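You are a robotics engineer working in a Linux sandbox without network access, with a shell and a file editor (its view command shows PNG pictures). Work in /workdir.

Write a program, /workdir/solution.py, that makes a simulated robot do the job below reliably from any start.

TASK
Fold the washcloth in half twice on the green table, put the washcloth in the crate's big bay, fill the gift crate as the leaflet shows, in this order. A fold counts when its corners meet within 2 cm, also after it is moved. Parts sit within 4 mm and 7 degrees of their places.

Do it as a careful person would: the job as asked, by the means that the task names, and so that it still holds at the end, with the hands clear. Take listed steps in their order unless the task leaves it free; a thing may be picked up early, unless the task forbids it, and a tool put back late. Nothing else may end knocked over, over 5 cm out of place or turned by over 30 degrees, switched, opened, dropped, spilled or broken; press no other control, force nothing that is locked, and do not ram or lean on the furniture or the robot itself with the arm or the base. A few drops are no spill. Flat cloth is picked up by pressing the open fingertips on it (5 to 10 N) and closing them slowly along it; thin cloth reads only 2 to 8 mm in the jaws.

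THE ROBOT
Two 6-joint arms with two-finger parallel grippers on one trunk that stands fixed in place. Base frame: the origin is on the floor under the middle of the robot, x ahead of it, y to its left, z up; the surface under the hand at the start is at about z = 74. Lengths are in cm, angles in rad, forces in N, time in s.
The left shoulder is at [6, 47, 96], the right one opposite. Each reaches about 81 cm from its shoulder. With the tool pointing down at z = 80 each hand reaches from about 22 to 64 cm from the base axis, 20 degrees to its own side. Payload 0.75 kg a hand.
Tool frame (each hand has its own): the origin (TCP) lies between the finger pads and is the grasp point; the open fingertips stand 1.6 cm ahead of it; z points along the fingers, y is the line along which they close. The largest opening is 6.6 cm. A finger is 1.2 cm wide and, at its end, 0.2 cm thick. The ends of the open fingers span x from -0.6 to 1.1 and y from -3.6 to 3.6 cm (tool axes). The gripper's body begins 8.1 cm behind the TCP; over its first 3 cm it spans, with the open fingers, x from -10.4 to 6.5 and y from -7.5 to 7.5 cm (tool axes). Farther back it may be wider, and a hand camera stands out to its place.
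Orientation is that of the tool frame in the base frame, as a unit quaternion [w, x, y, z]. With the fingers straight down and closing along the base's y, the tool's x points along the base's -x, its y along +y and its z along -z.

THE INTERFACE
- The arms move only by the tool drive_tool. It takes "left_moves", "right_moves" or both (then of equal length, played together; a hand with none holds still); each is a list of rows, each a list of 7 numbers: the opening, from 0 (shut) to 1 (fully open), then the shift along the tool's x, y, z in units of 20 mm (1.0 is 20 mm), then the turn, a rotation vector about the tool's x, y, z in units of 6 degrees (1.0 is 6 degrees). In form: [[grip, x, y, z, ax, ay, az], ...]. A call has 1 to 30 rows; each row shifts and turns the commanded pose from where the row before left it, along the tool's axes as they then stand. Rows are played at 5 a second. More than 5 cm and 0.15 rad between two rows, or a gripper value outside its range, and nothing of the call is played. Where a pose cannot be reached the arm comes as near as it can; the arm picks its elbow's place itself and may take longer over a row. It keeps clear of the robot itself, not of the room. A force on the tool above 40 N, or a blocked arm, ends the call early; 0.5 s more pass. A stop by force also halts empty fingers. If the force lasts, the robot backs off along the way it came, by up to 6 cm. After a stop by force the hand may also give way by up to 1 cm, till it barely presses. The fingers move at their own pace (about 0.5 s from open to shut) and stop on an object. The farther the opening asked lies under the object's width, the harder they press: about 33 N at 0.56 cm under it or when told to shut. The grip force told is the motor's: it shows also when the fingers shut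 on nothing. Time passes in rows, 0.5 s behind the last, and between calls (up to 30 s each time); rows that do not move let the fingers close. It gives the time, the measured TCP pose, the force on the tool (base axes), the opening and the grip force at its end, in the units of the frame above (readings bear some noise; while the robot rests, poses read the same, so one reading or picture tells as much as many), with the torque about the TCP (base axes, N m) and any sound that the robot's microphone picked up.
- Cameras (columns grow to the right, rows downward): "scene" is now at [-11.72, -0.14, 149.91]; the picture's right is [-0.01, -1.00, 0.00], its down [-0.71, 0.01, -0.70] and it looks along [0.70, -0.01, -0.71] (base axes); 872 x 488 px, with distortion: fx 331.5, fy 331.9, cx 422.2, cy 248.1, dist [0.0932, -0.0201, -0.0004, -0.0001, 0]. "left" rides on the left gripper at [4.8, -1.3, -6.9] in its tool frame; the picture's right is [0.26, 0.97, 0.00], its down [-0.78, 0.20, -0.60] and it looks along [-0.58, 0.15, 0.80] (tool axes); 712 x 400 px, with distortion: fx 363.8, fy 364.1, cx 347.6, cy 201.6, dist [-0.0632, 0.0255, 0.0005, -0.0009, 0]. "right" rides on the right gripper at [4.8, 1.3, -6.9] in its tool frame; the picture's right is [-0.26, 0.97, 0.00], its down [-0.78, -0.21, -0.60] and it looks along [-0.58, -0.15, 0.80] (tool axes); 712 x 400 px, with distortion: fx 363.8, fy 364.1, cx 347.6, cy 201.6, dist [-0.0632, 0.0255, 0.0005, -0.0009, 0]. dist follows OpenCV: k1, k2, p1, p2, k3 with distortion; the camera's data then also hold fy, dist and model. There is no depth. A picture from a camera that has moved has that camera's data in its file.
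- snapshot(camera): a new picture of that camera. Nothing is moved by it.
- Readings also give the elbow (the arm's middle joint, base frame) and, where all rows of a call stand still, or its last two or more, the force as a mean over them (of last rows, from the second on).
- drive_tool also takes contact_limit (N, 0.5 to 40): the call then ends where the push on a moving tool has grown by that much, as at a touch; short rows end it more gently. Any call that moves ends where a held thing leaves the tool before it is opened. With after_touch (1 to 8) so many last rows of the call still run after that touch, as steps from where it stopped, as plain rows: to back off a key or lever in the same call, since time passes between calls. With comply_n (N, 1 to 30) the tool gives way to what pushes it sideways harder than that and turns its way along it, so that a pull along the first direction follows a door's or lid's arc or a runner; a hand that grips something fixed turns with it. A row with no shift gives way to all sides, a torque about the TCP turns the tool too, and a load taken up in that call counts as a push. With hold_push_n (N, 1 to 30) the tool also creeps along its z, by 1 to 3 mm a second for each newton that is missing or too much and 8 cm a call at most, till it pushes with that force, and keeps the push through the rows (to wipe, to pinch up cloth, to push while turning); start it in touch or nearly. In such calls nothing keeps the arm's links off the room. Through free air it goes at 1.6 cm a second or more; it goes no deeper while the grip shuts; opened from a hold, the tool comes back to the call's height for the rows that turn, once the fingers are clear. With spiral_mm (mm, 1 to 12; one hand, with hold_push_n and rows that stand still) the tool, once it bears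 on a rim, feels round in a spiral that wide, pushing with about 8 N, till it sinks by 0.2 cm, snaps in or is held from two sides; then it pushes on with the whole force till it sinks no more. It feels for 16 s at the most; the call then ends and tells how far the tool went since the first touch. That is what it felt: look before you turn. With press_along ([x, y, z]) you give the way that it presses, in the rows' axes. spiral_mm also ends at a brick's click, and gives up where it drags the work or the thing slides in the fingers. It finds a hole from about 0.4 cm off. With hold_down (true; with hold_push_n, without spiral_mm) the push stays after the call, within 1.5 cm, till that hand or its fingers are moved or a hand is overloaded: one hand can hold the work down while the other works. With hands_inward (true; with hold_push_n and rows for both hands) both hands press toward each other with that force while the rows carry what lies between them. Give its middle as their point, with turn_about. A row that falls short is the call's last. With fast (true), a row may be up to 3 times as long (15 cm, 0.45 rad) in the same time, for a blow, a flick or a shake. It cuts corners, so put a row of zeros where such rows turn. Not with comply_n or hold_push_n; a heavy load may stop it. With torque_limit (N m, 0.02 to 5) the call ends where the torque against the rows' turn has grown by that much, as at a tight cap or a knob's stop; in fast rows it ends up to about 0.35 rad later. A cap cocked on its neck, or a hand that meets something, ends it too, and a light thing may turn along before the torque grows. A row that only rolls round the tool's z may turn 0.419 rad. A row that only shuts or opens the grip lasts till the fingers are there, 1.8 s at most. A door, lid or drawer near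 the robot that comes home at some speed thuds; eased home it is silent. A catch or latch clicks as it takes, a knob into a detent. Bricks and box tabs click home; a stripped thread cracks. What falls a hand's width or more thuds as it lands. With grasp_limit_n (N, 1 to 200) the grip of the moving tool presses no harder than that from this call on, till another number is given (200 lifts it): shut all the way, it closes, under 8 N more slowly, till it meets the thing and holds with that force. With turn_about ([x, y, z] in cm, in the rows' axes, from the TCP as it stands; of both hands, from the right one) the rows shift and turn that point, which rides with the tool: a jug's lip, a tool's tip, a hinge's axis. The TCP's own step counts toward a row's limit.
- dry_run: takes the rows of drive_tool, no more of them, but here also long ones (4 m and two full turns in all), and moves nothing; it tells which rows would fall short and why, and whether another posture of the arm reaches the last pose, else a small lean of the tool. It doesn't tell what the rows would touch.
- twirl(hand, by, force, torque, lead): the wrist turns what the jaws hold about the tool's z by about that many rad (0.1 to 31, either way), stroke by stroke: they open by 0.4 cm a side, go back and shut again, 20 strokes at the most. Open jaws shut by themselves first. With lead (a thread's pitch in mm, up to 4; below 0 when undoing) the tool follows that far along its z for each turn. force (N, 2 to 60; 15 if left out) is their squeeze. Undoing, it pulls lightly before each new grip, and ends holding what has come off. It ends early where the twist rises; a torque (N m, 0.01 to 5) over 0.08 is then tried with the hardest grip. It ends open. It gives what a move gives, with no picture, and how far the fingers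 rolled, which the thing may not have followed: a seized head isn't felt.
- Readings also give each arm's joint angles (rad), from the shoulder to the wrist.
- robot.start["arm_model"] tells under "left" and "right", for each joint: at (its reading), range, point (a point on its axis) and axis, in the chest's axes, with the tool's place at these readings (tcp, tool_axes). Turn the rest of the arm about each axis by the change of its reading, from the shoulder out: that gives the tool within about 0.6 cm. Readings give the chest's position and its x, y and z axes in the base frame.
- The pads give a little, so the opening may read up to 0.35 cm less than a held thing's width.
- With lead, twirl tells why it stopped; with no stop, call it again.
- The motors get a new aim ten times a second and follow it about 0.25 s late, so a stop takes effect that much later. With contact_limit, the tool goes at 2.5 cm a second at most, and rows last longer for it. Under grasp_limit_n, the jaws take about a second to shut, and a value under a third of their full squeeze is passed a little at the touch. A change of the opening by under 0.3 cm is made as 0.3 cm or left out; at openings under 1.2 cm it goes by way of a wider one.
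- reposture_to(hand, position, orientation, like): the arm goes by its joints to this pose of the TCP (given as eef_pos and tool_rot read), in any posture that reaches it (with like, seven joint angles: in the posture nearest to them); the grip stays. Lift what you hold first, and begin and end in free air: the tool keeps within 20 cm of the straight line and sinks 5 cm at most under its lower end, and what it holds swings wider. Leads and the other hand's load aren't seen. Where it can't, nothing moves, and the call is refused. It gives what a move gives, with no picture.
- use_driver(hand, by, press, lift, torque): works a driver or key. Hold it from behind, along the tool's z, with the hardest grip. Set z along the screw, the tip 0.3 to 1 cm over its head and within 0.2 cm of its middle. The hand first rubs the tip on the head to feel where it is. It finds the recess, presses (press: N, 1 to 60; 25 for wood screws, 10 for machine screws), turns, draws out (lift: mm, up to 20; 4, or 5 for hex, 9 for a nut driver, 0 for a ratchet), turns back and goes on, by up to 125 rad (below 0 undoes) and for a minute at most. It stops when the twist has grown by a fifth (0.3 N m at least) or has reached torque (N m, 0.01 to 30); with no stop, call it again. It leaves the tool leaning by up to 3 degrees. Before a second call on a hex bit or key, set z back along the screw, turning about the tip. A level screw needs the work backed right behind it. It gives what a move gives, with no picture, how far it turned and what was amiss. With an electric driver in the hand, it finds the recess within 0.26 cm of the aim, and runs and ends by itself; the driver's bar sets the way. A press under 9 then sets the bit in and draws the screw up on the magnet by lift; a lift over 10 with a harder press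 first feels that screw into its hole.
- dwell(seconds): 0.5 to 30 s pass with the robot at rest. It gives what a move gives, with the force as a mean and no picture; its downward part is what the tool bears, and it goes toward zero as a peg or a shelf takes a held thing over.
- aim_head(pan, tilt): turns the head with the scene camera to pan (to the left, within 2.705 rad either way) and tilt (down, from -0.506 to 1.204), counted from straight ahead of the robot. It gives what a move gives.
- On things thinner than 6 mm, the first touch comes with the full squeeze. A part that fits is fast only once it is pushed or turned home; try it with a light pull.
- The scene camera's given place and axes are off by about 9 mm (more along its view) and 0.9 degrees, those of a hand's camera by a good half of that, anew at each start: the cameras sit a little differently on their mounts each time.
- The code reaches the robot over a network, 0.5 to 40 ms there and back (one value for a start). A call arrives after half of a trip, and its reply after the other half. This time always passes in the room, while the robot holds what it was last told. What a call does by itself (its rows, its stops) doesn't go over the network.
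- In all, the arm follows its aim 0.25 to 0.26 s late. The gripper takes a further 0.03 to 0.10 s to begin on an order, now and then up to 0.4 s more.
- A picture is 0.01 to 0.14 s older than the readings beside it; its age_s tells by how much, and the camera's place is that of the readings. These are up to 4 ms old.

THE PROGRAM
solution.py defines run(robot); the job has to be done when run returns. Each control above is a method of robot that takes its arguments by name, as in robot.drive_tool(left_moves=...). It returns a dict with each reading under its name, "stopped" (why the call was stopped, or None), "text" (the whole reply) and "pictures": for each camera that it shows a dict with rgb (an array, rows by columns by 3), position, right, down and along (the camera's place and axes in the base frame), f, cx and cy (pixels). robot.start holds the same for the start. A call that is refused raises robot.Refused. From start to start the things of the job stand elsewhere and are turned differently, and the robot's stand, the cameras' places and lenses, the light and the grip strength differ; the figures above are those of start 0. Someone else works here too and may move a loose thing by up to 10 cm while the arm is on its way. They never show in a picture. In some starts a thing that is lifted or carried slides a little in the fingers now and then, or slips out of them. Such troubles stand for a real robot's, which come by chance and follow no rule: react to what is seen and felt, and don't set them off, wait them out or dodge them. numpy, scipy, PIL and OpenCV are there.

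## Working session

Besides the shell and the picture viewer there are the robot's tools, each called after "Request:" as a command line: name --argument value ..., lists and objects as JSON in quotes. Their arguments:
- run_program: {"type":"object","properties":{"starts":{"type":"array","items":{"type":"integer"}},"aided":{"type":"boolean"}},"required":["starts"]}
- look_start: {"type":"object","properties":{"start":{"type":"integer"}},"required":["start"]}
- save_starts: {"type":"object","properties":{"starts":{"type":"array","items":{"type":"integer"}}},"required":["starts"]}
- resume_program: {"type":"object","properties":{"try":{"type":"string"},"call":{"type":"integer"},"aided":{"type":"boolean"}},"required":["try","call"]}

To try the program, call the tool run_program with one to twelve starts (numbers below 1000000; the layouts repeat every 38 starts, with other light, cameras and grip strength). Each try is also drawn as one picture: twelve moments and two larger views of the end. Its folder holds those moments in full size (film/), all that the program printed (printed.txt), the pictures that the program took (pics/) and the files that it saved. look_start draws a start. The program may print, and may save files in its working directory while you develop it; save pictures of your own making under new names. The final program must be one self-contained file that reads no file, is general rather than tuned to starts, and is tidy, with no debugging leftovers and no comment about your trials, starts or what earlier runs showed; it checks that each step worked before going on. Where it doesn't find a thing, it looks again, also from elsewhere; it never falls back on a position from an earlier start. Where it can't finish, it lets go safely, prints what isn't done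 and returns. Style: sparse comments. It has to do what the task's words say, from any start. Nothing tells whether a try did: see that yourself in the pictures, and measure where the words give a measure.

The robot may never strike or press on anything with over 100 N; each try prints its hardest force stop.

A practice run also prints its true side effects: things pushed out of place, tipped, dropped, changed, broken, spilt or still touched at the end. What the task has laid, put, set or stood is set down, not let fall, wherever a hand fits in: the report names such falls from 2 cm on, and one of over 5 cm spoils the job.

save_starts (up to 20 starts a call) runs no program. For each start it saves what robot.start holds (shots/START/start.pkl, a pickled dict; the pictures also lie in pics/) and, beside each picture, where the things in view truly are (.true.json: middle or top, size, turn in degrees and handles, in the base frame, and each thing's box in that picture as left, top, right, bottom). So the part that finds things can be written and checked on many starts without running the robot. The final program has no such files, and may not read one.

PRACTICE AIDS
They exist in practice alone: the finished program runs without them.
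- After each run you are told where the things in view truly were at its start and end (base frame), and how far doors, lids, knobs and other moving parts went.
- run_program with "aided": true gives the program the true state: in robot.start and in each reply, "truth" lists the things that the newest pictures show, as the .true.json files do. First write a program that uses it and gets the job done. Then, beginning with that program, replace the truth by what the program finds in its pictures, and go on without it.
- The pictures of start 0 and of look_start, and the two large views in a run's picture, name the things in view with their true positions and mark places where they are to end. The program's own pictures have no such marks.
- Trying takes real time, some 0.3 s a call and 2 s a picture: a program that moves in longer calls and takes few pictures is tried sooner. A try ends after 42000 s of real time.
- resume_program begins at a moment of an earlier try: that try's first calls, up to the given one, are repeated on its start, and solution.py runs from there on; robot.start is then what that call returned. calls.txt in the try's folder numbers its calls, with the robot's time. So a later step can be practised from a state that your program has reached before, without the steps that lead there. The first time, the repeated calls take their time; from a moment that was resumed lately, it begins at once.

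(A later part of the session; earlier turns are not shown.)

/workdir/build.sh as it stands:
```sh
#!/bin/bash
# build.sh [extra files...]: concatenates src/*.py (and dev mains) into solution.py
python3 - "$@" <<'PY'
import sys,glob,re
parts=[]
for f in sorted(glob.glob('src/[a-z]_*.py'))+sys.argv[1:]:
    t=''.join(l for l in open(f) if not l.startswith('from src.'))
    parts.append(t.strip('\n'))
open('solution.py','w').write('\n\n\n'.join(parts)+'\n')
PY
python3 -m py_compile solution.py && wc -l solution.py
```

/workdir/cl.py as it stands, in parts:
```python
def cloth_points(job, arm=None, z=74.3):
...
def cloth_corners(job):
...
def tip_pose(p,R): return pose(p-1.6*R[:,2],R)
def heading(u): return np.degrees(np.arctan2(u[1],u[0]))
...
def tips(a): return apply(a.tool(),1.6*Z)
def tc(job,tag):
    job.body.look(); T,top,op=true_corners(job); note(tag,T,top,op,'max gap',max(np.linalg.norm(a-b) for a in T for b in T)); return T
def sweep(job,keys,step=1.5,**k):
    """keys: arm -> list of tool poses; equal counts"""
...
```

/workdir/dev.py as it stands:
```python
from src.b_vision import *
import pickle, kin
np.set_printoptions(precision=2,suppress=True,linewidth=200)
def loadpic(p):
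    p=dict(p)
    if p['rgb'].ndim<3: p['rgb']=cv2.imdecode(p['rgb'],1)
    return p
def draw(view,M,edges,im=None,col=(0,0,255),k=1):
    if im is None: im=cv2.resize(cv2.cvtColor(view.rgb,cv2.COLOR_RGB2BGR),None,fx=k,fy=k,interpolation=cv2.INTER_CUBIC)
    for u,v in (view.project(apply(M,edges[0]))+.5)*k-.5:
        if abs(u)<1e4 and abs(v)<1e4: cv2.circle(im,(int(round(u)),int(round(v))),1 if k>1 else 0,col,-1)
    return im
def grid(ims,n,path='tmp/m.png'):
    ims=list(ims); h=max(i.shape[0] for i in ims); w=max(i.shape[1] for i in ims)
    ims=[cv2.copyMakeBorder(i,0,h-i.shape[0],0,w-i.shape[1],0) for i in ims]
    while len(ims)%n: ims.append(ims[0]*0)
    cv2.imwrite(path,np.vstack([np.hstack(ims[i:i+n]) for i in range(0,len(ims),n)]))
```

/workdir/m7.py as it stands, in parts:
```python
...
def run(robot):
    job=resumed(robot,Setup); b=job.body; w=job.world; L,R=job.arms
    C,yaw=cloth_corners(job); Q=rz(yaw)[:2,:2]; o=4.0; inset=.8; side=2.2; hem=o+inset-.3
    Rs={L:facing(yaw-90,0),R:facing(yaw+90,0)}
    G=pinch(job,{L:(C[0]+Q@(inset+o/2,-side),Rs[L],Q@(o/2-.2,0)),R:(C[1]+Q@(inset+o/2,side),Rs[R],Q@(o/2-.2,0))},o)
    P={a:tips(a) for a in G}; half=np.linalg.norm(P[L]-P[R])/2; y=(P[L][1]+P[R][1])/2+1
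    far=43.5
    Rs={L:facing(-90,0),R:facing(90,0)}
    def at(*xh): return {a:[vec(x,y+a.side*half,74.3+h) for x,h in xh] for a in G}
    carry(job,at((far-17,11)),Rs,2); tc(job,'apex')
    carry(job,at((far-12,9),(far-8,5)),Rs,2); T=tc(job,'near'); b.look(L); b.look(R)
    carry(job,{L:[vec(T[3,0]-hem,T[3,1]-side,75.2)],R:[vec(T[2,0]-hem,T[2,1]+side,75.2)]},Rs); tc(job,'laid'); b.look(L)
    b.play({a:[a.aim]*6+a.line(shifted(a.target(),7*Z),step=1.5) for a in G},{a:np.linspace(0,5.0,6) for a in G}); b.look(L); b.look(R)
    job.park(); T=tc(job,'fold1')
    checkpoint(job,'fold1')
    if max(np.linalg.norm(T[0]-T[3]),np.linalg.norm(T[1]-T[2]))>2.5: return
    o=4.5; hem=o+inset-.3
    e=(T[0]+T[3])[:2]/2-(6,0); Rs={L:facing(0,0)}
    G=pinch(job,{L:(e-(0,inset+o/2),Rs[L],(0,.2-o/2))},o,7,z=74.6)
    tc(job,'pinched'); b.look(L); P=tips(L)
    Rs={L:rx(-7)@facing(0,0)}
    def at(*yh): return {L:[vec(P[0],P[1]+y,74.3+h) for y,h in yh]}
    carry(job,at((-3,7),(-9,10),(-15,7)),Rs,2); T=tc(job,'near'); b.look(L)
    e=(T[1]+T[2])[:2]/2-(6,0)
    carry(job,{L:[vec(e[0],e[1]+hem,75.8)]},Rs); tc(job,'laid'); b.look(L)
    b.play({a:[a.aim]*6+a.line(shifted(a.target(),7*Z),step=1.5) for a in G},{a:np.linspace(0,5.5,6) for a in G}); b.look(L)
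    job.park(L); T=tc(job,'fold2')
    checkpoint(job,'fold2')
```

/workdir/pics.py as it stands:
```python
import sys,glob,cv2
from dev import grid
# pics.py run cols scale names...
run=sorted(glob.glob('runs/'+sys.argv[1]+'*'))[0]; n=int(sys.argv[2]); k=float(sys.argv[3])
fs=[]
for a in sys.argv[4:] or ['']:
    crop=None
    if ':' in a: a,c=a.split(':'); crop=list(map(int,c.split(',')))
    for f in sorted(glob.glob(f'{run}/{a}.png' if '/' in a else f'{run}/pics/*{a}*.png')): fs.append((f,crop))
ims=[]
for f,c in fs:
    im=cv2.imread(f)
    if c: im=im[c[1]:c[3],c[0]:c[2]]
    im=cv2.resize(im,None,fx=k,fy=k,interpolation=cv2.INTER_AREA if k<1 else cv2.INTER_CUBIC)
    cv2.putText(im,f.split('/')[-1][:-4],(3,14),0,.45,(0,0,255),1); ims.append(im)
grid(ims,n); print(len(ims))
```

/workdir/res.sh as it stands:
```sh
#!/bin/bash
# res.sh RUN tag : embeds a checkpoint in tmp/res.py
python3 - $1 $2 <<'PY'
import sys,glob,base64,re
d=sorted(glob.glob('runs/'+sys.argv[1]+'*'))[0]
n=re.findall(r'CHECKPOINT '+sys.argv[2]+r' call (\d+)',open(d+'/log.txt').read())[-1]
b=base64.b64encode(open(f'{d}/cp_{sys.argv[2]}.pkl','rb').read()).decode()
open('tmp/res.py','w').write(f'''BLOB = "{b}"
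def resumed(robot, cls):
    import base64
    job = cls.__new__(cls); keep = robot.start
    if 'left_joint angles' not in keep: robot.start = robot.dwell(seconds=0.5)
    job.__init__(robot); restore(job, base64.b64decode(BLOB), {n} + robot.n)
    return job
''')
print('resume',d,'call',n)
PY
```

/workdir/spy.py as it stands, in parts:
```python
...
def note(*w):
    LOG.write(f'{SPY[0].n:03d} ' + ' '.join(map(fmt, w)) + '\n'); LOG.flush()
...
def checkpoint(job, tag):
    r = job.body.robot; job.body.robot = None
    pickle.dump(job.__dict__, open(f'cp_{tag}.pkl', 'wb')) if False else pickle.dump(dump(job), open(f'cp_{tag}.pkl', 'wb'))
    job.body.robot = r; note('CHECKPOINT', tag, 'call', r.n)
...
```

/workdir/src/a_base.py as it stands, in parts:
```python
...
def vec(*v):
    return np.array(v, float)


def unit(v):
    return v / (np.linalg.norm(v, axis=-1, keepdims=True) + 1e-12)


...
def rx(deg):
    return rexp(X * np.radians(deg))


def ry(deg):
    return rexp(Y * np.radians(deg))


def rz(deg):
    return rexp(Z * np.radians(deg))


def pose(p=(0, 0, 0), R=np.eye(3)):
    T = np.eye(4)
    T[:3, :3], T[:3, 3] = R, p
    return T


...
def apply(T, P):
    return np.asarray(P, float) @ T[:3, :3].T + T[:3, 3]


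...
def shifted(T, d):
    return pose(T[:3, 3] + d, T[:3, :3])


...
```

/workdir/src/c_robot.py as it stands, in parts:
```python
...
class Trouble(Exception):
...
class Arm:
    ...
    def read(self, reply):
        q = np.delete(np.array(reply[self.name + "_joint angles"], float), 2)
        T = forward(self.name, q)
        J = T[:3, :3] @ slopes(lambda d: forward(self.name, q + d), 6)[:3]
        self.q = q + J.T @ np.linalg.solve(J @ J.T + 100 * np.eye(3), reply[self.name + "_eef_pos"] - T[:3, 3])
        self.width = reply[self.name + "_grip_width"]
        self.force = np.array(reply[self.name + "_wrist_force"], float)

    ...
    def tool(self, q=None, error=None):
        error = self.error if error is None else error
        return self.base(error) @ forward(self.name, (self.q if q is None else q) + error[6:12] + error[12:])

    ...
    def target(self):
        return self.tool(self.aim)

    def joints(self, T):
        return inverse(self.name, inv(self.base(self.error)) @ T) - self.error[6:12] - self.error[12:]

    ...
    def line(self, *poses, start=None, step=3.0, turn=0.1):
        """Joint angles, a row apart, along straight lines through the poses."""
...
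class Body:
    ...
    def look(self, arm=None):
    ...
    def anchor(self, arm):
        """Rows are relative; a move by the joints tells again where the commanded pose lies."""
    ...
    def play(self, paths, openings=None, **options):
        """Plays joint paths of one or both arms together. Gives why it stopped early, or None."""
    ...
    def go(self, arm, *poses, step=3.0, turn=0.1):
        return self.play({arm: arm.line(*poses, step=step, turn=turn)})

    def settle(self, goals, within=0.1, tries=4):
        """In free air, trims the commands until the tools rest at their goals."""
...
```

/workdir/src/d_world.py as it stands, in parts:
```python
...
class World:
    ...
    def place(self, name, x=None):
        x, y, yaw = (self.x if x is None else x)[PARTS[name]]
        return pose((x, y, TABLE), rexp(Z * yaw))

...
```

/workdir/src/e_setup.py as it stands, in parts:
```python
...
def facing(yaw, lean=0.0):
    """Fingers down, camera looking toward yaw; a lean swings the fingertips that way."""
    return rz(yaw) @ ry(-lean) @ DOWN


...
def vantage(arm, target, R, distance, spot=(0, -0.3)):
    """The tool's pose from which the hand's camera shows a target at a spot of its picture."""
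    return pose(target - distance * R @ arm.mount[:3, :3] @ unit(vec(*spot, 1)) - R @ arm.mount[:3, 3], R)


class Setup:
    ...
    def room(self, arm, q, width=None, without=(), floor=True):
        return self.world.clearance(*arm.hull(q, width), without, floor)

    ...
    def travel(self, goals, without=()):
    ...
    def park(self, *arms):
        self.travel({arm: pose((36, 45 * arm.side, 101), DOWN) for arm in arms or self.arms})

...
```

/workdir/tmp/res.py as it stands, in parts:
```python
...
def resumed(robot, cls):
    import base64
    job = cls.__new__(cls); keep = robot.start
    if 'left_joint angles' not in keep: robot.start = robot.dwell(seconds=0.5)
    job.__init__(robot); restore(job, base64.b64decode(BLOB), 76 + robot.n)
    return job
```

Request:
resume_program --try "runs/025_start5" --call 76 --aided true

```text
start 5: the program ran to its end; ended at 124 s after 24 calls; force stops 0; side effects: none; picture: runs/026_start5/film.png
truly, at the start (base frame, cm): washcloth middle [46.5, 0.1, 74.4], its own corners [[31.6, 14.8, 74.3], [31.6, -14.6, 74.3], [60.8, -14.4, 74.4], [61.4, 14.6, 74.3]], 99% lying open; green table top [65.5, -8.0, 74.0], turned -90.0 degrees; crate's big bay top [38.3, -28.3, 74.6], turned -90.0 degrees; long divider middle [40.1, 31.7, 76.5], turned -64.0 degrees; short divider middle [34.6, 32.6, 76.5], turned -64.0 degrees; short divider middle [30.6, 30.7, 76.5], turned -64.0 degrees; gift card middle [37.2, 22.3, 77.2], turned -64.0 degrees; bath oil bottle middle [67.8, -32.3, 78.9], turned -82.0 degrees; bath foam bottle middle [69.7, -42.9, 78.9], turned 36.0 degrees; bath salt jar middle [53.9, -19.5, 77.7], turned -65.0 degrees; body scrub jar middle [54.1, -43.2, 77.7], turned 61.0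 degrees; body butter jar middle [64.9, -18.2, 77.2], turned -180.0 degrees; clay mask jar middle [53.9, -28.8, 77.2], turned -22.0 degrees; divider rack middle [36.0, 29.8, 74.7], turned -64.0 degrees; gift crate middle [38.0, -35.0, 76.6], turned -90.0 degrees
truly, at the end (base frame, cm): washcloth middle [38.0, 8.2, 75.3], its own corners [[44.4, 14.9, 74.3], [44.4, 14.2, 76.4], [44.4, 16.5, 74.6], [44.9, 14.9, 74.8]], 27% lying open; green table top [65.5, -8.0, 74.0], turned -90.0 degrees; crate's big bay top [38.3, -28.3, 74.6], turned -90.0 degrees; long divider middle [40.1, 31.7, 76.5], turned -64.0 degrees; short divider middle [34.6, 32.6, 76.5], turned -64.0 degrees; short divider middle [30.6, 30.7, 76.5], turned -64.0 degrees; gift card middle [37.2, 22.3, 77.2], turned -64.0 degrees; bath oil bottle middle [67.8, -32.3, 78.9], turned -82.0 degrees; bath foam bottle middle [69.7, -42.9, 78.9], turned 36.0 degrees; bath salt jar middle [53.9, -19.5, 77.7], turned -65.0 degrees; body scrub jar middle [54.1, -43.2, 77.7], turned 61.0 degrees; body butter jar middle [64.9, -18.2, 77.2], turned -180.0 degrees; clay mask jar middle [53.9, -28.8, 77.2], turned -22.0 degrees; divider rack middle [36.0, 29.8, 74.7], turned -64.0 degrees; gift crate middle [38.0, -35.0, 76.6], turned -90.0 degrees
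```

```bash
cd /workdir; cut -c1-220 runs/026_start5/log.txt; python3 pics.py 026 2 1.0 left
```

```text
080 press [-0.3 -1.1  2.3] [40.96  2.72 75.09] [-6.2 -7.9  6.3]
083 p1 [[44.4 15.1 74.3] [44.3 14.4 76.1] [44.5 17.  75.3] [44.9 15.1 74.9]] 79.70 0.27 max gap 2.73
086 press [-0.2  0.7  2. ] [33.59  2.84 74.91] [-2.8 -5.1  8.6]
089 p2 [[44.4 15.1 74.3] [44.4 14.3 76.1] [44.5 17.  75.4] [44.9 15.1 74.9]] 79.60 0.27 max gap 2.79
092 CHECKPOINT pressed call 92
096 pushed [[44.5 14.6 74.3] [44.2 13.1 77.3] [44.7 14.  75.3] [45.  14.3 74.7]] 79.80 0.26 max gap 3.37
098 free [[44.4 14.9 74.3] [44.4 14.2 76.4] [44.4 16.5 74.6] [44.9 14.9 74.8]] 79.50 0.27 max gap 2.92
2
```

View /workdir/tmp/m.png

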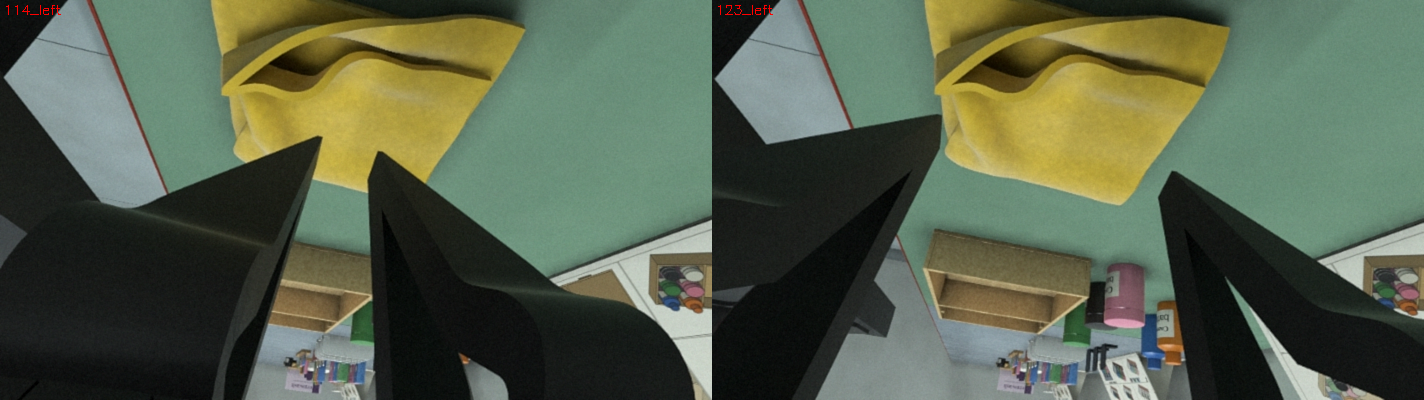

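```bash
cd /workdir; for r in 019 022 023; do echo $r; grep -E "max gap|shut" runs/${r}_start5/log.txt | cut -c1-170; done; cat m10.py | cut -c1-250; python3 pics.py 022 2 1.0 film/11* film/09*; ls runs/022_start5/pics | grep png | tr '\n' ' '
```

```text
019
045 start [[ 44.7  14.4  74.3] [ 43.4 -15.2  74.4] [ 43.8 -15.1  75. ] [ 45.2  14.5  74.9]] 75.30 0.52 max gap 29.76
053 shut (([ 0.29  0.38 -0.05] [-1.6 -3.2  8. ] 0.90))
056 pinched [[ 45.5  12.5  74.3] [ 44.7 -12.9  74.4] [ 45.1 -12.5  74.9] [ 46.   12.5  74.9]] 78.60 0.44 max gap 25.44
058 hang [[44.  11.8 77.1] [44.4 10.3 74.3] [45.   9.1 76.4] [44.3 12.5 78.1]] 90.80 0.13 max gap 4.39
061 touch [[45.   4.4 75.2] [45.   6.8 74.3] [45.8  2.9 74.3] [45.5  4.  75.7]] 86.80 0.16 max gap 3.98
063 laid [[44.6  1.5 75.5] [44.1  4.2 74.3] [45.9  0.6 74.3] [45.3  1.  76. ]] 77.80 0.25 max gap 4.02
066 open [[44.7  1.7 75.5] [44.2  4.4 74.3] [45.9  0.8 74.3] [45.4  1.2 76. ]] 77.50 0.26 max gap 3.98
070 rim [[ 48.6 -17.4  81.1] [ 48.9 -14.9  79.1] [ 49.5 -18.1  80.4] [ 49.  -17.5  81.7]] 81.70 0.20 max gap 3.68
072 in [[ 47.2 -22.2  76.8] [ 47.4 -19.6  75.2] [ 47.6 -22.6  76.3] [ 47.2 -22.1  77.4]] 78.70 0.26 max gap 3.34
076 put [[ 47.3 -22.2  76.8] [ 47.4 -19.5  75.2] [ 47.6 -22.6  76.3] [ 47.3 -22.1  77.4]] 78.30 0.28 max gap 3.41
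022
045 start [[ 44.7  14.4  74.3] [ 43.4 -15.2  74.4] [ 43.8 -15.1  75. ] [ 45.2  14.5  74.9]] 75.30 0.52 max gap 29.76
055 shut (([ 0.17  0.4  -0.24] [5.1 8.  8.2] 0.94) ([ 0.84 -0.71 -0.29] [-2.2  2.5 10.2] 0.74))
059 pinched [[ 44.8  12.4  74.4] [ 44.8 -12.9  74.4] [ 45.2 -12.5  75. ] [ 45.3  12.4  75. ]] 78.50 0.44 max gap 25.31
061 hang [[52.6 -7.7 77.2] [47.5 -6.  74.3] [48.3 -7.2 75.6] [54.9 -7.7 78. ]] 90.40 0.11 max gap 8.45
064 touch [[47.  -9.1 75.5] [46.7 -6.3 74.3] [47.4 -7.7 74.7] [46.5 -9.8 76.1]] 86.90 0.15 max gap 3.94
066 laid [[45.8 -9.1 75.4] [46.1 -6.2 74.3] [46.2 -7.8 74.8] [45.  -9.9 75.7]] 81.30 0.22 max gap 4.11
069 open [[45.9 -9.1 75.3] [46.2 -6.2 74.3] [46.3 -7.7 74.7] [45.2 -9.9 75.6]] 80.80 0.23 max gap 4.05
023
045 start [[ 44.7  14.4  74.3] [ 43.4 -15.2  74.4] [ 43.8 -15.1  75. ] [ 45.2  14.5  74.9]] 75.30 0.52 max gap 29.76
052 shut (([ 0.06  0.4  -0.22] [-3.8 -5.8  9. ] 1.01))
055 pinched [[ 44.1  13.   74.3] [ 43.2 -14.   74.4] [ 43.4 -13.6  74.9] [ 44.7  13.1  74.9]] 77.90 0.44 max gap 27.15
057 hang [[43.6  1.7 79. ] [43.9  0.2 76.3] [44.3 -0.6 78.4] [43.6  3.2 79.4]] 93.50 0.11 max gap 4.32
060 hang [[42.1 14.8 77.2] [42.  14.5 74.3] [41.5 12.3 75.8] [43.1 15.2 78.4]] 91.80 0.11 max gap 4.30
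063 touch [[42.6  6.3 75.1] [42.7  8.1 74.3] [44.1  4.  74.3] [43.5  5.6 75.5]] 86.90 0.18 max gap 4.33
066 laid [[42.5  3.7 75.6] [42.3  5.8 74.3] [44.5  2.2 74.3] [43.4  2.9 76.1]] 77.80 0.28 max gap 4.22
069 hang [[41.2 14.  77. ] [39.4 13.2 74.3] [39.2 10.5 75.1] [41.7 14.2 78.5]] 91.60 0.13 max gap 5.61
072 touch [[42.4  7.5 75.3] [40.6  8.7 74.3] [38.   6.2 74.4] [43.1  6.4 75.7]] 86.50 0.20 max gap 5.27
075 laid [[42.5  3.4 75.4] [41.8  6.  74.3] [38.2  2.2 74.3] [43.4  2.4 75.6]] 77.60 0.27 max gap 5.36
@guarded
def run(robot):
    job=resumed(robot,Setup); b=job.body; w=job.world; L,R=job.arms
    T=tc(job,'start'); o=5.0
    e=T.mean(0)[:2]+(0,.6); gap=10.6; far=e-(2.2,0); near=far-(gap,0); c=(far+near)/2
    Rs={R:facing(0,0),L:facing(0,32)}
    for a in (L,R): a.opening=o
    note('apart',job.apart(L.joints(tip_pose(vec(*near,75),Rs[L])),R.joints(tip_pose(vec(*far,75),Rs[R]))))
    job.travel({R:tip_pose(vec(*far,82)-8*Y,Rs[R]),L:tip_pose(vec(*near,82)+10*Y+X,Rs[L])})
    sweep(job,{R:[tip_pose(vec(*far,77),Rs[R])],L:[tip_pose(vec(*near,77.4),Rs[L])]},3)
    G=pinch(job,{R:(far,Rs[R],(0,0)),L:(near,Rs[L],(0,0))},o,7,z=74.7)
    tc(job,'pinched')
    def at(*v): return {a:[tip_pose(vec(x,y,74.3+h)+rz(-psi)@X*(-a.side*gap/2),ry(-t)@facing(-psi,l if a is L else l-34)) for x,y,h,psi,t,l in v] for a in (L,R)}
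    sweep(job,at((*c,6,0,0,32),(c[0]+1,c[1],14.5,15,0,32),(c[0]+5,0,14.5,50,5,26),(51,0,14.5,90,15,17)),2.0); tc(job,'hang'); b.look(L)
    sweep(job,at((43,0,11,90,22,17))); tc(job,'touch')
    sweep(job,at((33.5,0,1.3,90,30,17))); tc(job,'laid'); b.look(L)
    b.play({a:[a.aim]*2 for a in G},{a:[2.8] for a in G}); tc(job,'open'); b.look(L)
    checkpoint(job,'fold2')
2
057_scene.png 058_scene.png 075_scene.png 077_scene.png 078_left.png 080_scene.png 082_scene.png 083_left.png 085_scene.png 086_left.png 
```

View /workdir/runs/022_start5/film.png

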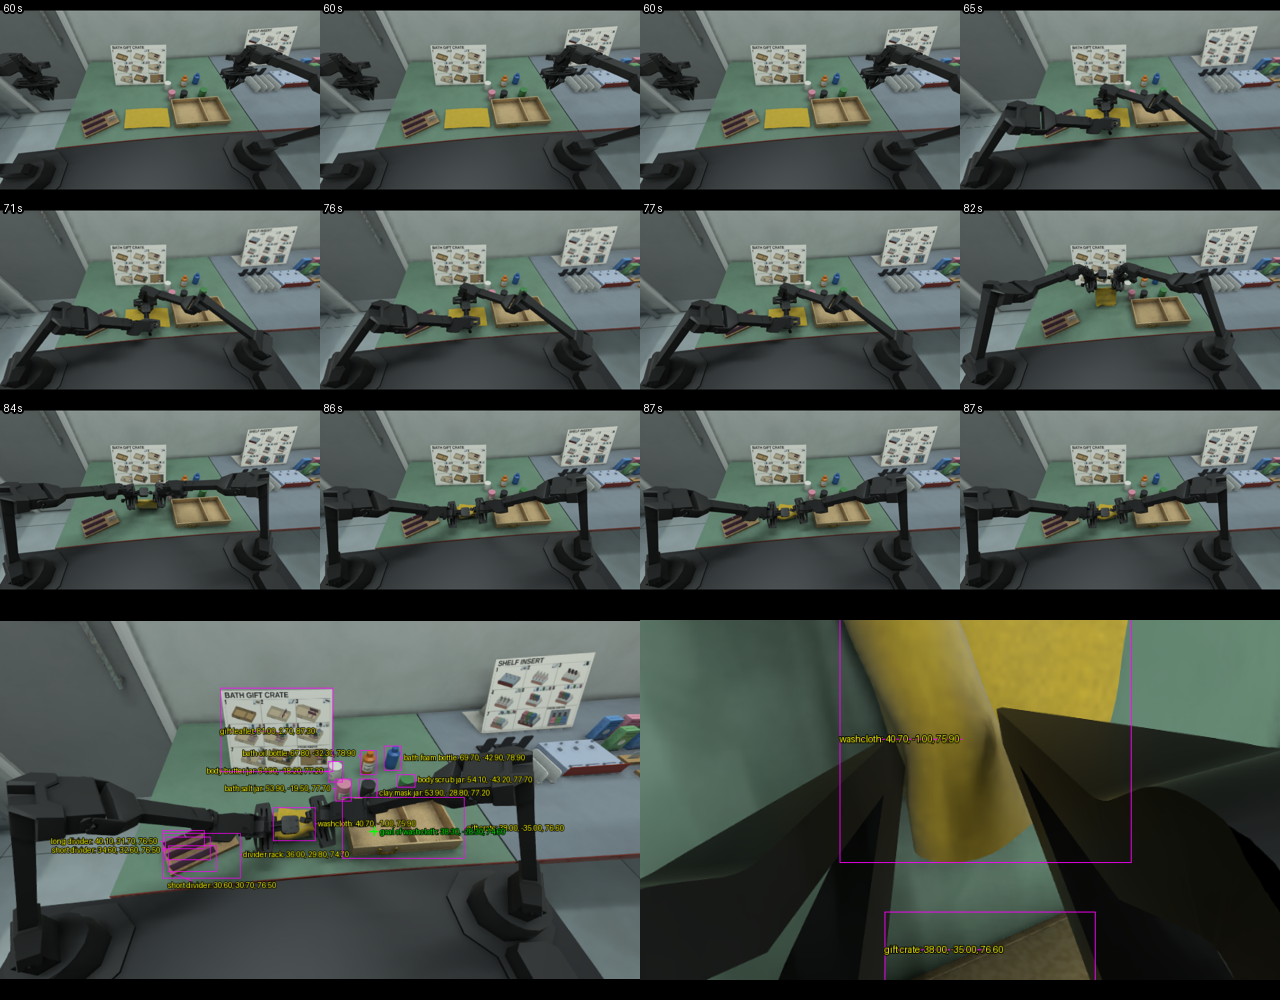

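```bash
cd /workdir
cat > m16.py <<'E'
def stop_pinch(job,R,F,o,shut,h0,h1,lean0,lean1):
    """F(s,h,lean): s from the edge inward"""
    b=job.body; R.opening=o; s0=-0.55+o/2; G=F(s0,h0,lean0); note('room',job.room(R,R.joints(G),floor=False))
    job.travel({R:F(s0,h0+3.2,lean0)}); b.settle({R:F(s0,h0+3.2,lean0)},.2)
    b.play({R:R.line(G,step=.8)}); note('down',tips(R)-apply(G,1.6*Z),R.force)
    b.play({R:[R.aim]*3},hold_push_n=7); note('push',tips(R)-apply(G,1.6*Z),R.force)
    b.play({R:[R.joints(F(s0+k*(o-shut)/2,h0+(h1-h0)*k,lean0+(lean1-lean0)*k)) for k in np.r_[np.linspace(0,1,11)[1:],1]]},{R:np.r_[np.linspace(o,shut,11)[1:],0]},hold_push_n=7); note('shut',tips(R),R.force,R.width); b.look(R)
    T=R.tool(); b.play({R:R.line(shifted(T,2.5*Z),step=1)}); b.anchor(R); note(R.width)
def fold2(job,edge=6.5,short=0.7):
    b=job.body; L,R=job.arms; T=tc(job,'start'); o=5.0
    t=unit((T[0]+T[3]-T[1]-T[2])*(1,1,0)); u=np.cross(t,Z); yaw=heading(u)
    a=(T[1]*.75+T[2]*.25)*(1,1,0)-edge*u; e=(T[0]*.75+T[3]*.25)*(1,1,0)-edge*u; n=np.linalg.norm(e-a); note('len',n,yaw)
    def F(s,h,lean): return tip_pose(a+s*t+Z*(74+h),rz(yaw)@rx(lean)@facing(0,5))
    stop_pinch(job,R,F,o,.9,.3,.4,4,8)
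    s1=o-.55; end=n-s1-short
    sweep(job,{R:[F(s1+3,6,10),F(n/2,9,18),F(end-4,6,27),F(end,2.6,30)]}); tc(job,'over')
    checkpoint(job,'over')
    k=np.linspace(0,1,5)[1:]; lean=np.radians(30)
    b.play({R:[R.joints(F(end+i*2.05*np.cos(lean),2.6+i*2.05*np.sin(lean),30)) for i in k]},{R:.9+4.1*k}); note(tips(R))
    b.go(R,R.target()@pose(-7*Z)); job.park(R); T=tc(job,'fold2'); checkpoint(job,'fold2'); return T
def put(job,T):
    b=job.body; L,R=job.arms; w=job.world
    P=cloth_points(job,z=75.3); t=Y; u=X; yaw=0; x=T[:,0].mean()-6.5
    a=vec(x,P[np.abs(P[:,0]-x)<1.5,1].min(),0); note('crease',a)
    def F(s,h,lean): return tip_pose(a+s*t+Z*(74+h),rz(yaw)@rx(lean)@facing(0,5))
    stop_pinch(job,R,F,6.5,1.6,.6,.8,8,12); tc(job,'up')
    K=w.place('crate'); wall=apply(K,(0,17.1,0))[1]; x=K[0,3]+1
    def at(*v): return {R:[tip_pose(vec(x,y,74.3+h),rx(t)@facing(0,5)) for x,y,h,t in v]}
    sweep(job,at((x,wall+6,7,10),(x,wall-3,7,5),(x,wall-8,4,5),(x,wall-12.5,1.8,8))); tc(job,'in')
    k=np.linspace(0,1,5)[1:]; A=R.target()
    b.play({R:[R.joints(shifted(A,-2*i*Y)) for i in k]+R.line(shifted(A,-2*Y+8*Z),start=R.joints(shifted(A,-2*Y)))},{R:1.6+4*k}); job.park(R); tc(job,'put')
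    job.travel({R:vantage(R,vec(K[0,3],wall-10,75),facing(-60,-5),24)}); b.look(R)
@guarded
def run(robot):
    job=resumed(robot,Setup); b=job.body; w=job.world; L,R=job.arms
    T=tc(job,'start'); L.opening=0; F=facing(0,3)
    for z in (75.05,74.85,74.65):
        need=1.35-(T[3]-T[0])[1]
        if need<.3: break
        p=T[3]+(-1.5,-3.5,0); p[2]=z; G=tip_pose(p,F)
        job.travel({L:shifted(G,1.5*Z)}); b.settle({L:shifted(G,1.5*Z)},.15)
        b.go(L,G,step=.5); note(tips(L)-p,L.force); b.go(L,shifted(G,need*Y),step=.4); note(tips(L)-p,L.force); b.go(L,shifted(G,need*Y+1.5*Z))
        T=tc(job,'drag')
    b.look(L); job.park(L); checkpoint(job,'shear')
    if (T[3]-T[0])[1]<.8: return
    put(job,fold2(job))
E
./res.sh 018 fold1; ./build.sh spy.py tmp/res.py cl.py m16.py
```

```text
resume runs/018_start5 call 44
1166 solution.py
```

Request:
resume_program --try "runs/018_start5" --call 44 --aided true

```text
start 5: the program ran to its end; ended at 82 s after 25 calls; force stops 0; side effects: none; picture: runs/027_start5/film.png
truly, at the start (base frame, cm): washcloth middle [46.5, 0.1, 74.4], its own corners [[31.6, 14.8, 74.3], [31.6, -14.6, 74.3], [60.8, -14.4, 74.4], [61.4, 14.6, 74.3]], 99% lying open; green table top [65.5, -8.0, 74.0], turned -90.0 degrees; crate's big bay top [38.3, -28.3, 74.6], turned -90.0 degrees; long divider middle [40.1, 31.7, 76.5], turned -64.0 degrees; short divider middle [34.6, 32.6, 76.5], turned -64.0 degrees; short divider middle [30.6, 30.7, 76.5], turned -64.0 degrees; gift card middle [37.2, 22.3, 77.2], turned -64.0 degrees; bath oil bottle middle [67.8, -32.3, 78.9], turned -82.0 degrees; bath foam bottle middle [69.7, -42.9, 78.9], turned 36.0 degrees; bath salt jar middle [53.9, -19.5, 77.7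], turned -65.0 degrees; body scrub jar middle [54.1, -43.2, 77.7], turned 61.0 degrees; body butter jar middle [64.9, -18.2, 77.2], turned -180.0 degrees; clay mask jar middle [53.9, -28.8, 77.2], turned -22.0 degrees; divider rack middle [36.0, 29.8, 74.7], turned -64.0 degrees; gift crate middle [38.0, -35.0, 76.6], turned -90.0 degrees
truly, at the end (base frame, cm): washcloth middle [38.1, 2.3, 74.6], its own corners [[44.2, 17.6, 74.3], [45.3, -12.2, 74.4], [45.7, -12.0, 75.0], [44.7, 17.6, 74.9]], 51% lying open; green table top [65.5, -8.0, 74.0], turned -90.0 degrees; crate's big bay top [38.3, -28.3, 74.6], turned -90.0 degrees; long divider middle [40.1, 31.7, 76.5], turned -64.0 degrees; short divider middle [34.6, 32.6, 76.5], turned -64.0 degrees; short divider middle [30.6, 30.7, 76.5], turned -64.0 degrees; gift card middle [37.2, 22.3, 77.2], turned -64.0 degrees; bath oil bottle middle [67.8, -32.3, 78.9], turned -82.0 degrees; bath foam bottle middle [69.7, -42.9, 78.9], turned 36.0 degrees; bath salt jar middle [53.9, -19.5, 77.7], turned -65.0 degrees; body scrub jar middle [54.1, -43.2, 77.7], turned 61.0 degrees; body butter jar middle [64.9, -18.2, 77.2], turned -180.0 degrees; clay mask jar middle [53.9, -28.8, 77.2], turned -22.0 degrees; gift crate middle [38.0, -35.0, 76.6], turned -90.0 degrees; divider rack middle [36.0, 29.8, 74.7], turned -64.0 degrees
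```

```bash
cd /workdir; cut -c1-220 runs/027_start5/log.txt; python3 pics.py 027 2 0.9 left right
```

```text
045 start [[ 44.7  14.4  74.3] [ 43.4 -15.2  74.4] [ 43.8 -15.1  75. ] [ 45.2  14.5  74.9]] 75.30 0.52 max gap 29.76
050 [-0.19 -0.1   0.04] [-0.4  0.1  2.2]
051 [-0.27  0.99 -0.12] [ 4.1 -4.4 -1.7]
053 drag [[ 44.7  15.4  74.3] [ 44.  -14.5  74.4] [ 44.4 -14.3  75. ] [ 45.2  15.4  74.9]] 75.30 0.52 max gap 29.93
055 [-0.07 -0.12  0.09] [ 0.6 -0.2  1.8]
056 [-0.12  1.06 -0.  ] [ 3.6 -4.7 -1.1]
058 drag [[ 44.5  16.5  74.3] [ 44.6 -13.4  74.4] [ 45.1 -13.2  75. ] [ 45.   16.5  74.9]] 75.40 0.53 max gap 29.91
064 [ 0.18 -0.01  0.26] [ 0.8 -0.9  1.8]
065 [-0.    1.14  0.12] [ 3.4 -4.5 -0.4]
067 drag [[ 44.2  17.6  74.3] [ 45.3 -12.2  74.4] [ 45.7 -12.   75. ] [ 44.7  17.6  74.9]] 75.30 0.51 max gap 29.82
069 CHECKPOINT shear call 69
1
```

View /workdir/tmp/m.png

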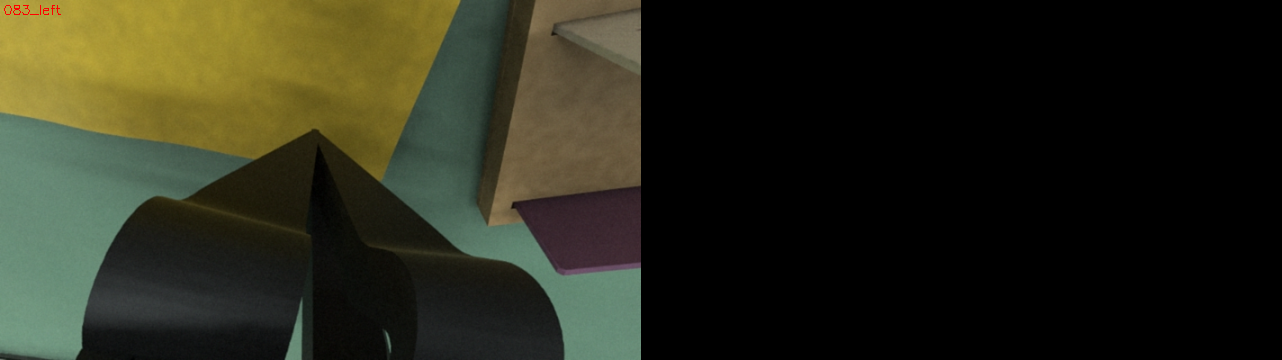

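```bash
cd /workdir
python3 - <<'E'
s=open('m16.py').read(); open('cl2.py','w').write(s[:s.index('@guarded')])
E
cat > m17.py <<'E'
def fold1(job,phi=19,o=4.2,y=1.0,off=0.3):
    b=job.body; L,R=job.arms; C,yaw=cloth_corners(job); Q=rz(yaw)[:2,:2]; side=3.5
    P={L:(C[0]+C[3])/2+Q@(off,-side),R:(C[1]+C[2])/2+Q@(off,side)}
    def F(a,z,k): return tip_pose(vec(*P[a],z),facing(yaw-90*a.side-phi*(1-k),5))
    for a in P: a.opening=o
    up={a:F(a,76,0) for a in P}; job.travel(up); b.settle(up,.2)
    b.play({a:a.line(F(a,74.25,0),step=.6) for a in P}); b.play({a:[a.aim]*4 for a in P},hold_push_n=6); note('push',[(tips(a)-vec(*P[a],74),a.force) for a in P])
    b.play({a:[a.joints(F(a,74.25,min(1,k))) for k in np.arange(1,12)/9] for a in P},{a:np.linspace(o,0,11)[1:] for a in P},hold_push_n=6); note('shut',[(tips(a)-vec(*P[a],74),a.width) for a in P])
    b.play({a:a.line(shifted(a.tool(),2.5*Z),step=1) for a in P})
    for a in P: b.anchor(a)
    half=29.7/2-side
    def at(*xh): return {a:[tip_pose(vec(x,y+a.side*half,74.3+h),ry(-t)@facing(-90*a.side,5)) for x,h,t in xh] for a in P}
    sweep(job,at((P[L][0],10,0),(50,14.5,15)),2.0); tc(job,'hang')
    sweep(job,at((41.6,11.5,25),(32,0.9,32)))
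    b.play({a:[a.aim]*3+a.line(shifted(a.target(),4*Z),step=1.5) for a in P},{a:[1,1.6] for a in P})
    job.park(); T=tc(job,'fold1'); checkpoint(job,'fold1'); return T
@guarded
def run(robot):
    job=resumed(robot,Setup); job.world.jars.pop('white',None)
    T=fold1(job)
    if not .7<(T[3]-T[0])[1]<2: return
    put(job,fold2(job))
E
./res.sh 013 ready; ./build.sh spy.py tmp/res.py cl.py cl2.py m17.py
```

```text
resume runs/013_start5 call 20
1176 solution.py
```

Request:
resume_program --try "runs/013_start5" --call 20 --aided true

```text
start 5: the program ran to its end; ended at 59 s after 20 calls; force stops 0; side effects: none; picture: runs/028_start5/film.png
truly, at the start (base frame, cm): washcloth middle [46.5, 0.1, 74.4], its own corners [[31.6, 14.8, 74.3], [31.6, -14.6, 74.3], [60.8, -14.4, 74.4], [61.4, 14.6, 74.3]], 99% lying open; green table top [65.5, -8.0, 74.0], turned -90.0 degrees; crate's big bay top [38.3, -28.3, 74.6], turned -90.0 degrees; long divider middle [40.1, 31.7, 76.5], turned -64.0 degrees; short divider middle [34.6, 32.6, 76.5], turned -64.0 degrees; short divider middle [30.6, 30.7, 76.5], turned -64.0 degrees; gift card middle [37.2, 22.3, 77.2], turned -64.0 degrees; bath oil bottle middle [67.8, -32.3, 78.9], turned -82.0 degrees; bath foam bottle middle [69.7, -42.9, 78.9], turned 36.0 degrees; bath salt jar middle [53.9, -19.5, 77.7], turned -65.0 degrees; body scrub jar middle [54.1, -43.2, 77.7], turned 61.0 degrees; body butter jar middle [64.9, -18.2, 77.2], turned -180.0 degrees; clay mask jar middle [53.9, -28.8, 77.2], turned -22.0 degrees; divider rack middle [36.0, 29.8, 74.7], turned -64.0 degrees; gift crate middle [38.0, -35.0, 76.6], turned -90.0 degrees
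truly, at the end (base frame, cm): washcloth middle [40.6, -3.2, 74.9], its own corners [[32.1, 11.5, 74.3], [37.0, -17.6, 74.3], [40.9, -16.2, 74.3], [57.4, 4.2, 74.3]], 62% lying open; green table top [65.5, -8.0, 74.0], turned -90.0 degrees; crate's big bay top [38.3, -28.3, 74.6], turned -90.0 degrees; long divider middle [40.1, 31.7, 76.5], turned -64.0 degrees; short divider middle [34.6, 32.6, 76.5], turned -64.0 degrees; short divider middle [30.6, 30.7, 76.5], turned -64.0 degrees; gift card middle [37.2, 22.3, 77.2], turned -64.0 degrees; bath oil bottle middle [67.8, -32.3, 78.9], turned -82.0 degrees; bath foam bottle middle [69.7, -42.9, 78.9], turned 36.0 degrees; bath salt jar middle [53.9, -19.5, 77.7], turned -65.0 degrees; body scrub jar middle [54.1, -43.2, 77.7], turned 61.0 degrees; body butter jar middle [64.9, -18.2, 77.2], turned -180.0 degrees; clay mask jar middle [53.9, -28.8, 77.2], turned -22.0 degrees; gift crate middle [38.0, -35.0, 76.6], turned -90.0 degrees; divider rack middle [36.0, 29.8, 74.7], turned -64.0 degrees
```

```bash
cd /workdir; cut -c1-200 runs/028_start5/log.txt; python3 pics.py 028 2 0.9 left right
```

```text
021 outline [[ 31.63  14.74] [ 31.64 -14.79] [ 61.02 -14.5 ] [ 61.65  14.43]] true [[ 31.6  14.8  74.3] [ 31.6 -14.6  74.3] [ 60.8 -14.4  74.4] [ 61.4  14.6  74.3]] 75.60 0.99
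028 push (([0.11 0.02 0.4 ] [-3.5  2.7  8.2]) ([0.33 0.15 0.27] [-5.5 -4.9 12. ]))
029 shut (([ 0.69 -0.48  0.37] 0.00) ([0.39 0.51 0.28] 0.39))
031 REFUSED reposture_to it found no way there; nothing moved
032 REFUSED reposture_to it found no way there; nothing moved
033 STOPPED drive_tool stopped in row 1 (left hand): the held thing left the tool; the commanded pose is now the measured one
033 sweep (0 0) stopped in row 1 (left hand): the held thing left the tool; the commanded pose is now the measured one (([47.36 10.71 75.21] 0.00) ([ 47.15 -10.51  76.27] 0.39))
034 hang [[ 32.3  14.2  74.3] [ 34.5 -15.5  74.3] [ 59.6 -14.7  74.4] [ 60.9  14.9  74.3]] 77.40 0.93 max gap 40.26
035 sweep (0 0) None (([32.52 11.87 76.1 ] 0.00) ([32.47 -9.81 76.21] 0.39))
040 fold1 [[ 32.1  11.5  74.3] [ 37.  -17.6  74.3] [ 40.9 -16.2  74.3] [ 57.4   4.2  74.3]] 77.00 0.62 max gap 29.86
040 CHECKPOINT fold1 call 40Traceback (most recent call last):
  File "/workdir/pics.py", line 16, in <module>
    grid(ims,n); print(len(ims))
    ~~~~^^^^^^^
  File "/workdir/dev.py", line 14, in grid
    ims=list(ims); h=max(i.shape[0] for i in ims); w=max(i.shape[1] for i in ims)
                     ~~~^^^^^^^^^^^^^^^^^^^^^^^^^
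ValueError: max() iterable argument is empty
```

```bash
cd /workdir; python3 - <<'E'
s=open('m17.py').read()
s=s.replace("phi=19,o=4.2,y=1.0,off=0.3","phi=16,o=5.0,y=1.0,off=0.0").replace("hold_push_n=6","hold_push_n=9").replace("[a.aim]*4","[a.aim]*5")
s=s.replace("    b.play({a:a.line(shifted(a.tool(),2.5*Z)","    b.look(L); b.look(R)\n    if min(L.width,R.width)<.15: raise Trouble('missed')\n    b.play({a:a.line(shifted(a.tool(),2.5*Z)")
open('m17.py','w').write(s)
E
./build.sh spy.py tmp/res.py cl.py cl2.py m17.py
```

```text
1178 solution.py
```

Request:
resume_program --try "runs/013_start5" --call 20 --aided true

```text
start 5: the program ran to its end; ended at 54 s after 17 calls; force stops 0; side effects: none; picture: runs/029_start5/film.png
truly, at the start (base frame, cm): washcloth middle [46.5, 0.1, 74.4], its own corners [[31.6, 14.8, 74.3], [31.6, -14.6, 74.3], [60.8, -14.4, 74.4], [61.4, 14.6, 74.3]], 99% lying open; green table top [65.5, -8.0, 74.0], turned -90.0 degrees; crate's big bay top [38.3, -28.3, 74.6], turned -90.0 degrees; long divider middle [40.1, 31.7, 76.5], turned -64.0 degrees; short divider middle [34.6, 32.6, 76.5], turned -64.0 degrees; short divider middle [30.6, 30.7, 76.5], turned -64.0 degrees; gift card middle [37.2, 22.3, 77.2], turned -64.0 degrees; bath oil bottle middle [67.8, -32.3, 78.9], turned -82.0 degrees; bath foam bottle middle [69.7, -42.9, 78.9], turned 36.0 degrees; bath salt jar middle [53.9, -19.5, 77.7], turned -65.0 degrees; body scrub jar middle [54.1, -43.2, 77.7], turned 61.0 degrees; body butter jar middle [64.9, -18.2, 77.2], turned -180.0 degrees; clay mask jar middle [53.9, -28.8, 77.2], turned -22.0 degrees; divider rack middle [36.0, 29.8, 74.7], turned -64.0 degrees; gift crate middle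 [38.0, -35.0, 76.6], turned -90.0 degrees
truly, at the end (base frame, cm): washcloth middle [38.5, 0.7, 74.6], its own corners [[45.1, 15.2, 74.3], [44.4, -14.5, 74.4], [45.1, -13.8, 74.9], [45.6, 15.8, 74.9]], 52% lying open; green table top [65.5, -8.0, 74.0], turned -90.0 degrees; crate's big bay top [38.3, -28.3, 74.6], turned -90.0 degrees; long divider middle [40.1, 31.7, 76.5], turned -64.0 degrees; short divider middle [34.6, 32.6, 76.5], turned -64.0 degrees; short divider middle [30.6, 30.7, 76.5], turned -64.0 degrees; gift card middle [37.2, 22.3, 77.2], turned -64.0 degrees; bath oil bottle middle [67.8, -32.3, 78.9], turned -82.0 degrees; bath foam bottle middle [69.7, -42.9, 78.9], turned 36.0 degrees; bath salt jar middle [53.9, -19.5, 77.7], turned -65.0 degrees; body scrub jar middle [54.1, -43.2, 77.7], turned 61.0 degrees; body butter jar middle [64.9, -18.2, 77.2], turned -180.0 degrees; clay mask jar middle [53.9, -28.8, 77.2], turned -22.0 degrees; gift crate middle [38.0, -35.0, 76.6], turned -90.0 degrees; divider rack middle [36.0, 29.8, 74.7], turned -64.0 degrees
```

```bash
cd /workdir; cut -c1-200 runs/029_start5/log.txt; python3 pics.py 029 2 0.9 left right
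```

```text
021 outline [[ 31.63  14.75] [ 31.65 -14.81] [ 61.1  -14.5 ] [ 61.63  14.43]] true [[ 31.6  14.8  74.3] [ 31.6 -14.6  74.3] [ 60.8 -14.4  74.4] [ 61.4  14.6  74.3]] 75.60 0.99
025 push (([0.28 0.   0.35] [-5.   3.7 12.4]) ([ 0.19 -0.    0.25] [-3.9 -4.3 10.2]))
026 shut (([ 1.09 -0.45  0.38] 0.43) ([0.46 0.36 0.26] 0.43))
032 sweep (0 0) None (([49.92 12.33 88.63] 0.39) ([ 49.91 -10.31  88.69] 0.39))
033 hang [[ 49.8  15.1  75. ] [ 50.7 -14.2  75.3] [ 51.1 -13.5  75.5] [ 51.2  15.8  75.7]] 90.10 0.11 max gap 30.01
034 sweep (0 0) None (([32.06 12.24 75.17] 0.39) ([ 31.97 -10.16  75.34] 0.39))
037 fold1 [[ 45.1  15.2  74.3] [ 44.4 -14.5  74.4] [ 45.1 -13.8  74.9] [ 45.6  15.8  74.9]] 75.70 0.52 max gap 30.33
037 CHECKPOINT fold1 call 37
2
```

View /workdir/tmp/m.png

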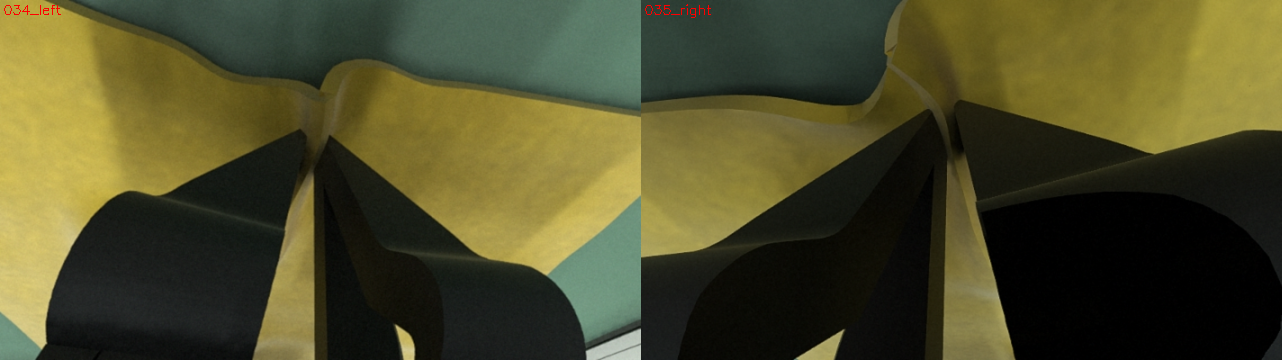

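```bash
cd /workdir
cat > m18.py <<'E'
@guarded
def run(robot):
    job=resumed(robot,Setup)
    put(job,fold2(job,short=1.0))
E
sed -i 's/job.park(R); T=tc(job,.fold2.)/job.park(R); T=tc(job,"fold2"); job.travel({L:vantage(L,vec(38,8,75),facing(-90,25),24,(0,-.1))}); b.look(L); job.park(L)/' cl2.py
./res.sh 029 fold1; ./build.sh spy.py tmp/res.py cl.py cl2.py m18.py
```

```text
resume runs/029_start5 call 37
1158 solution.py
```

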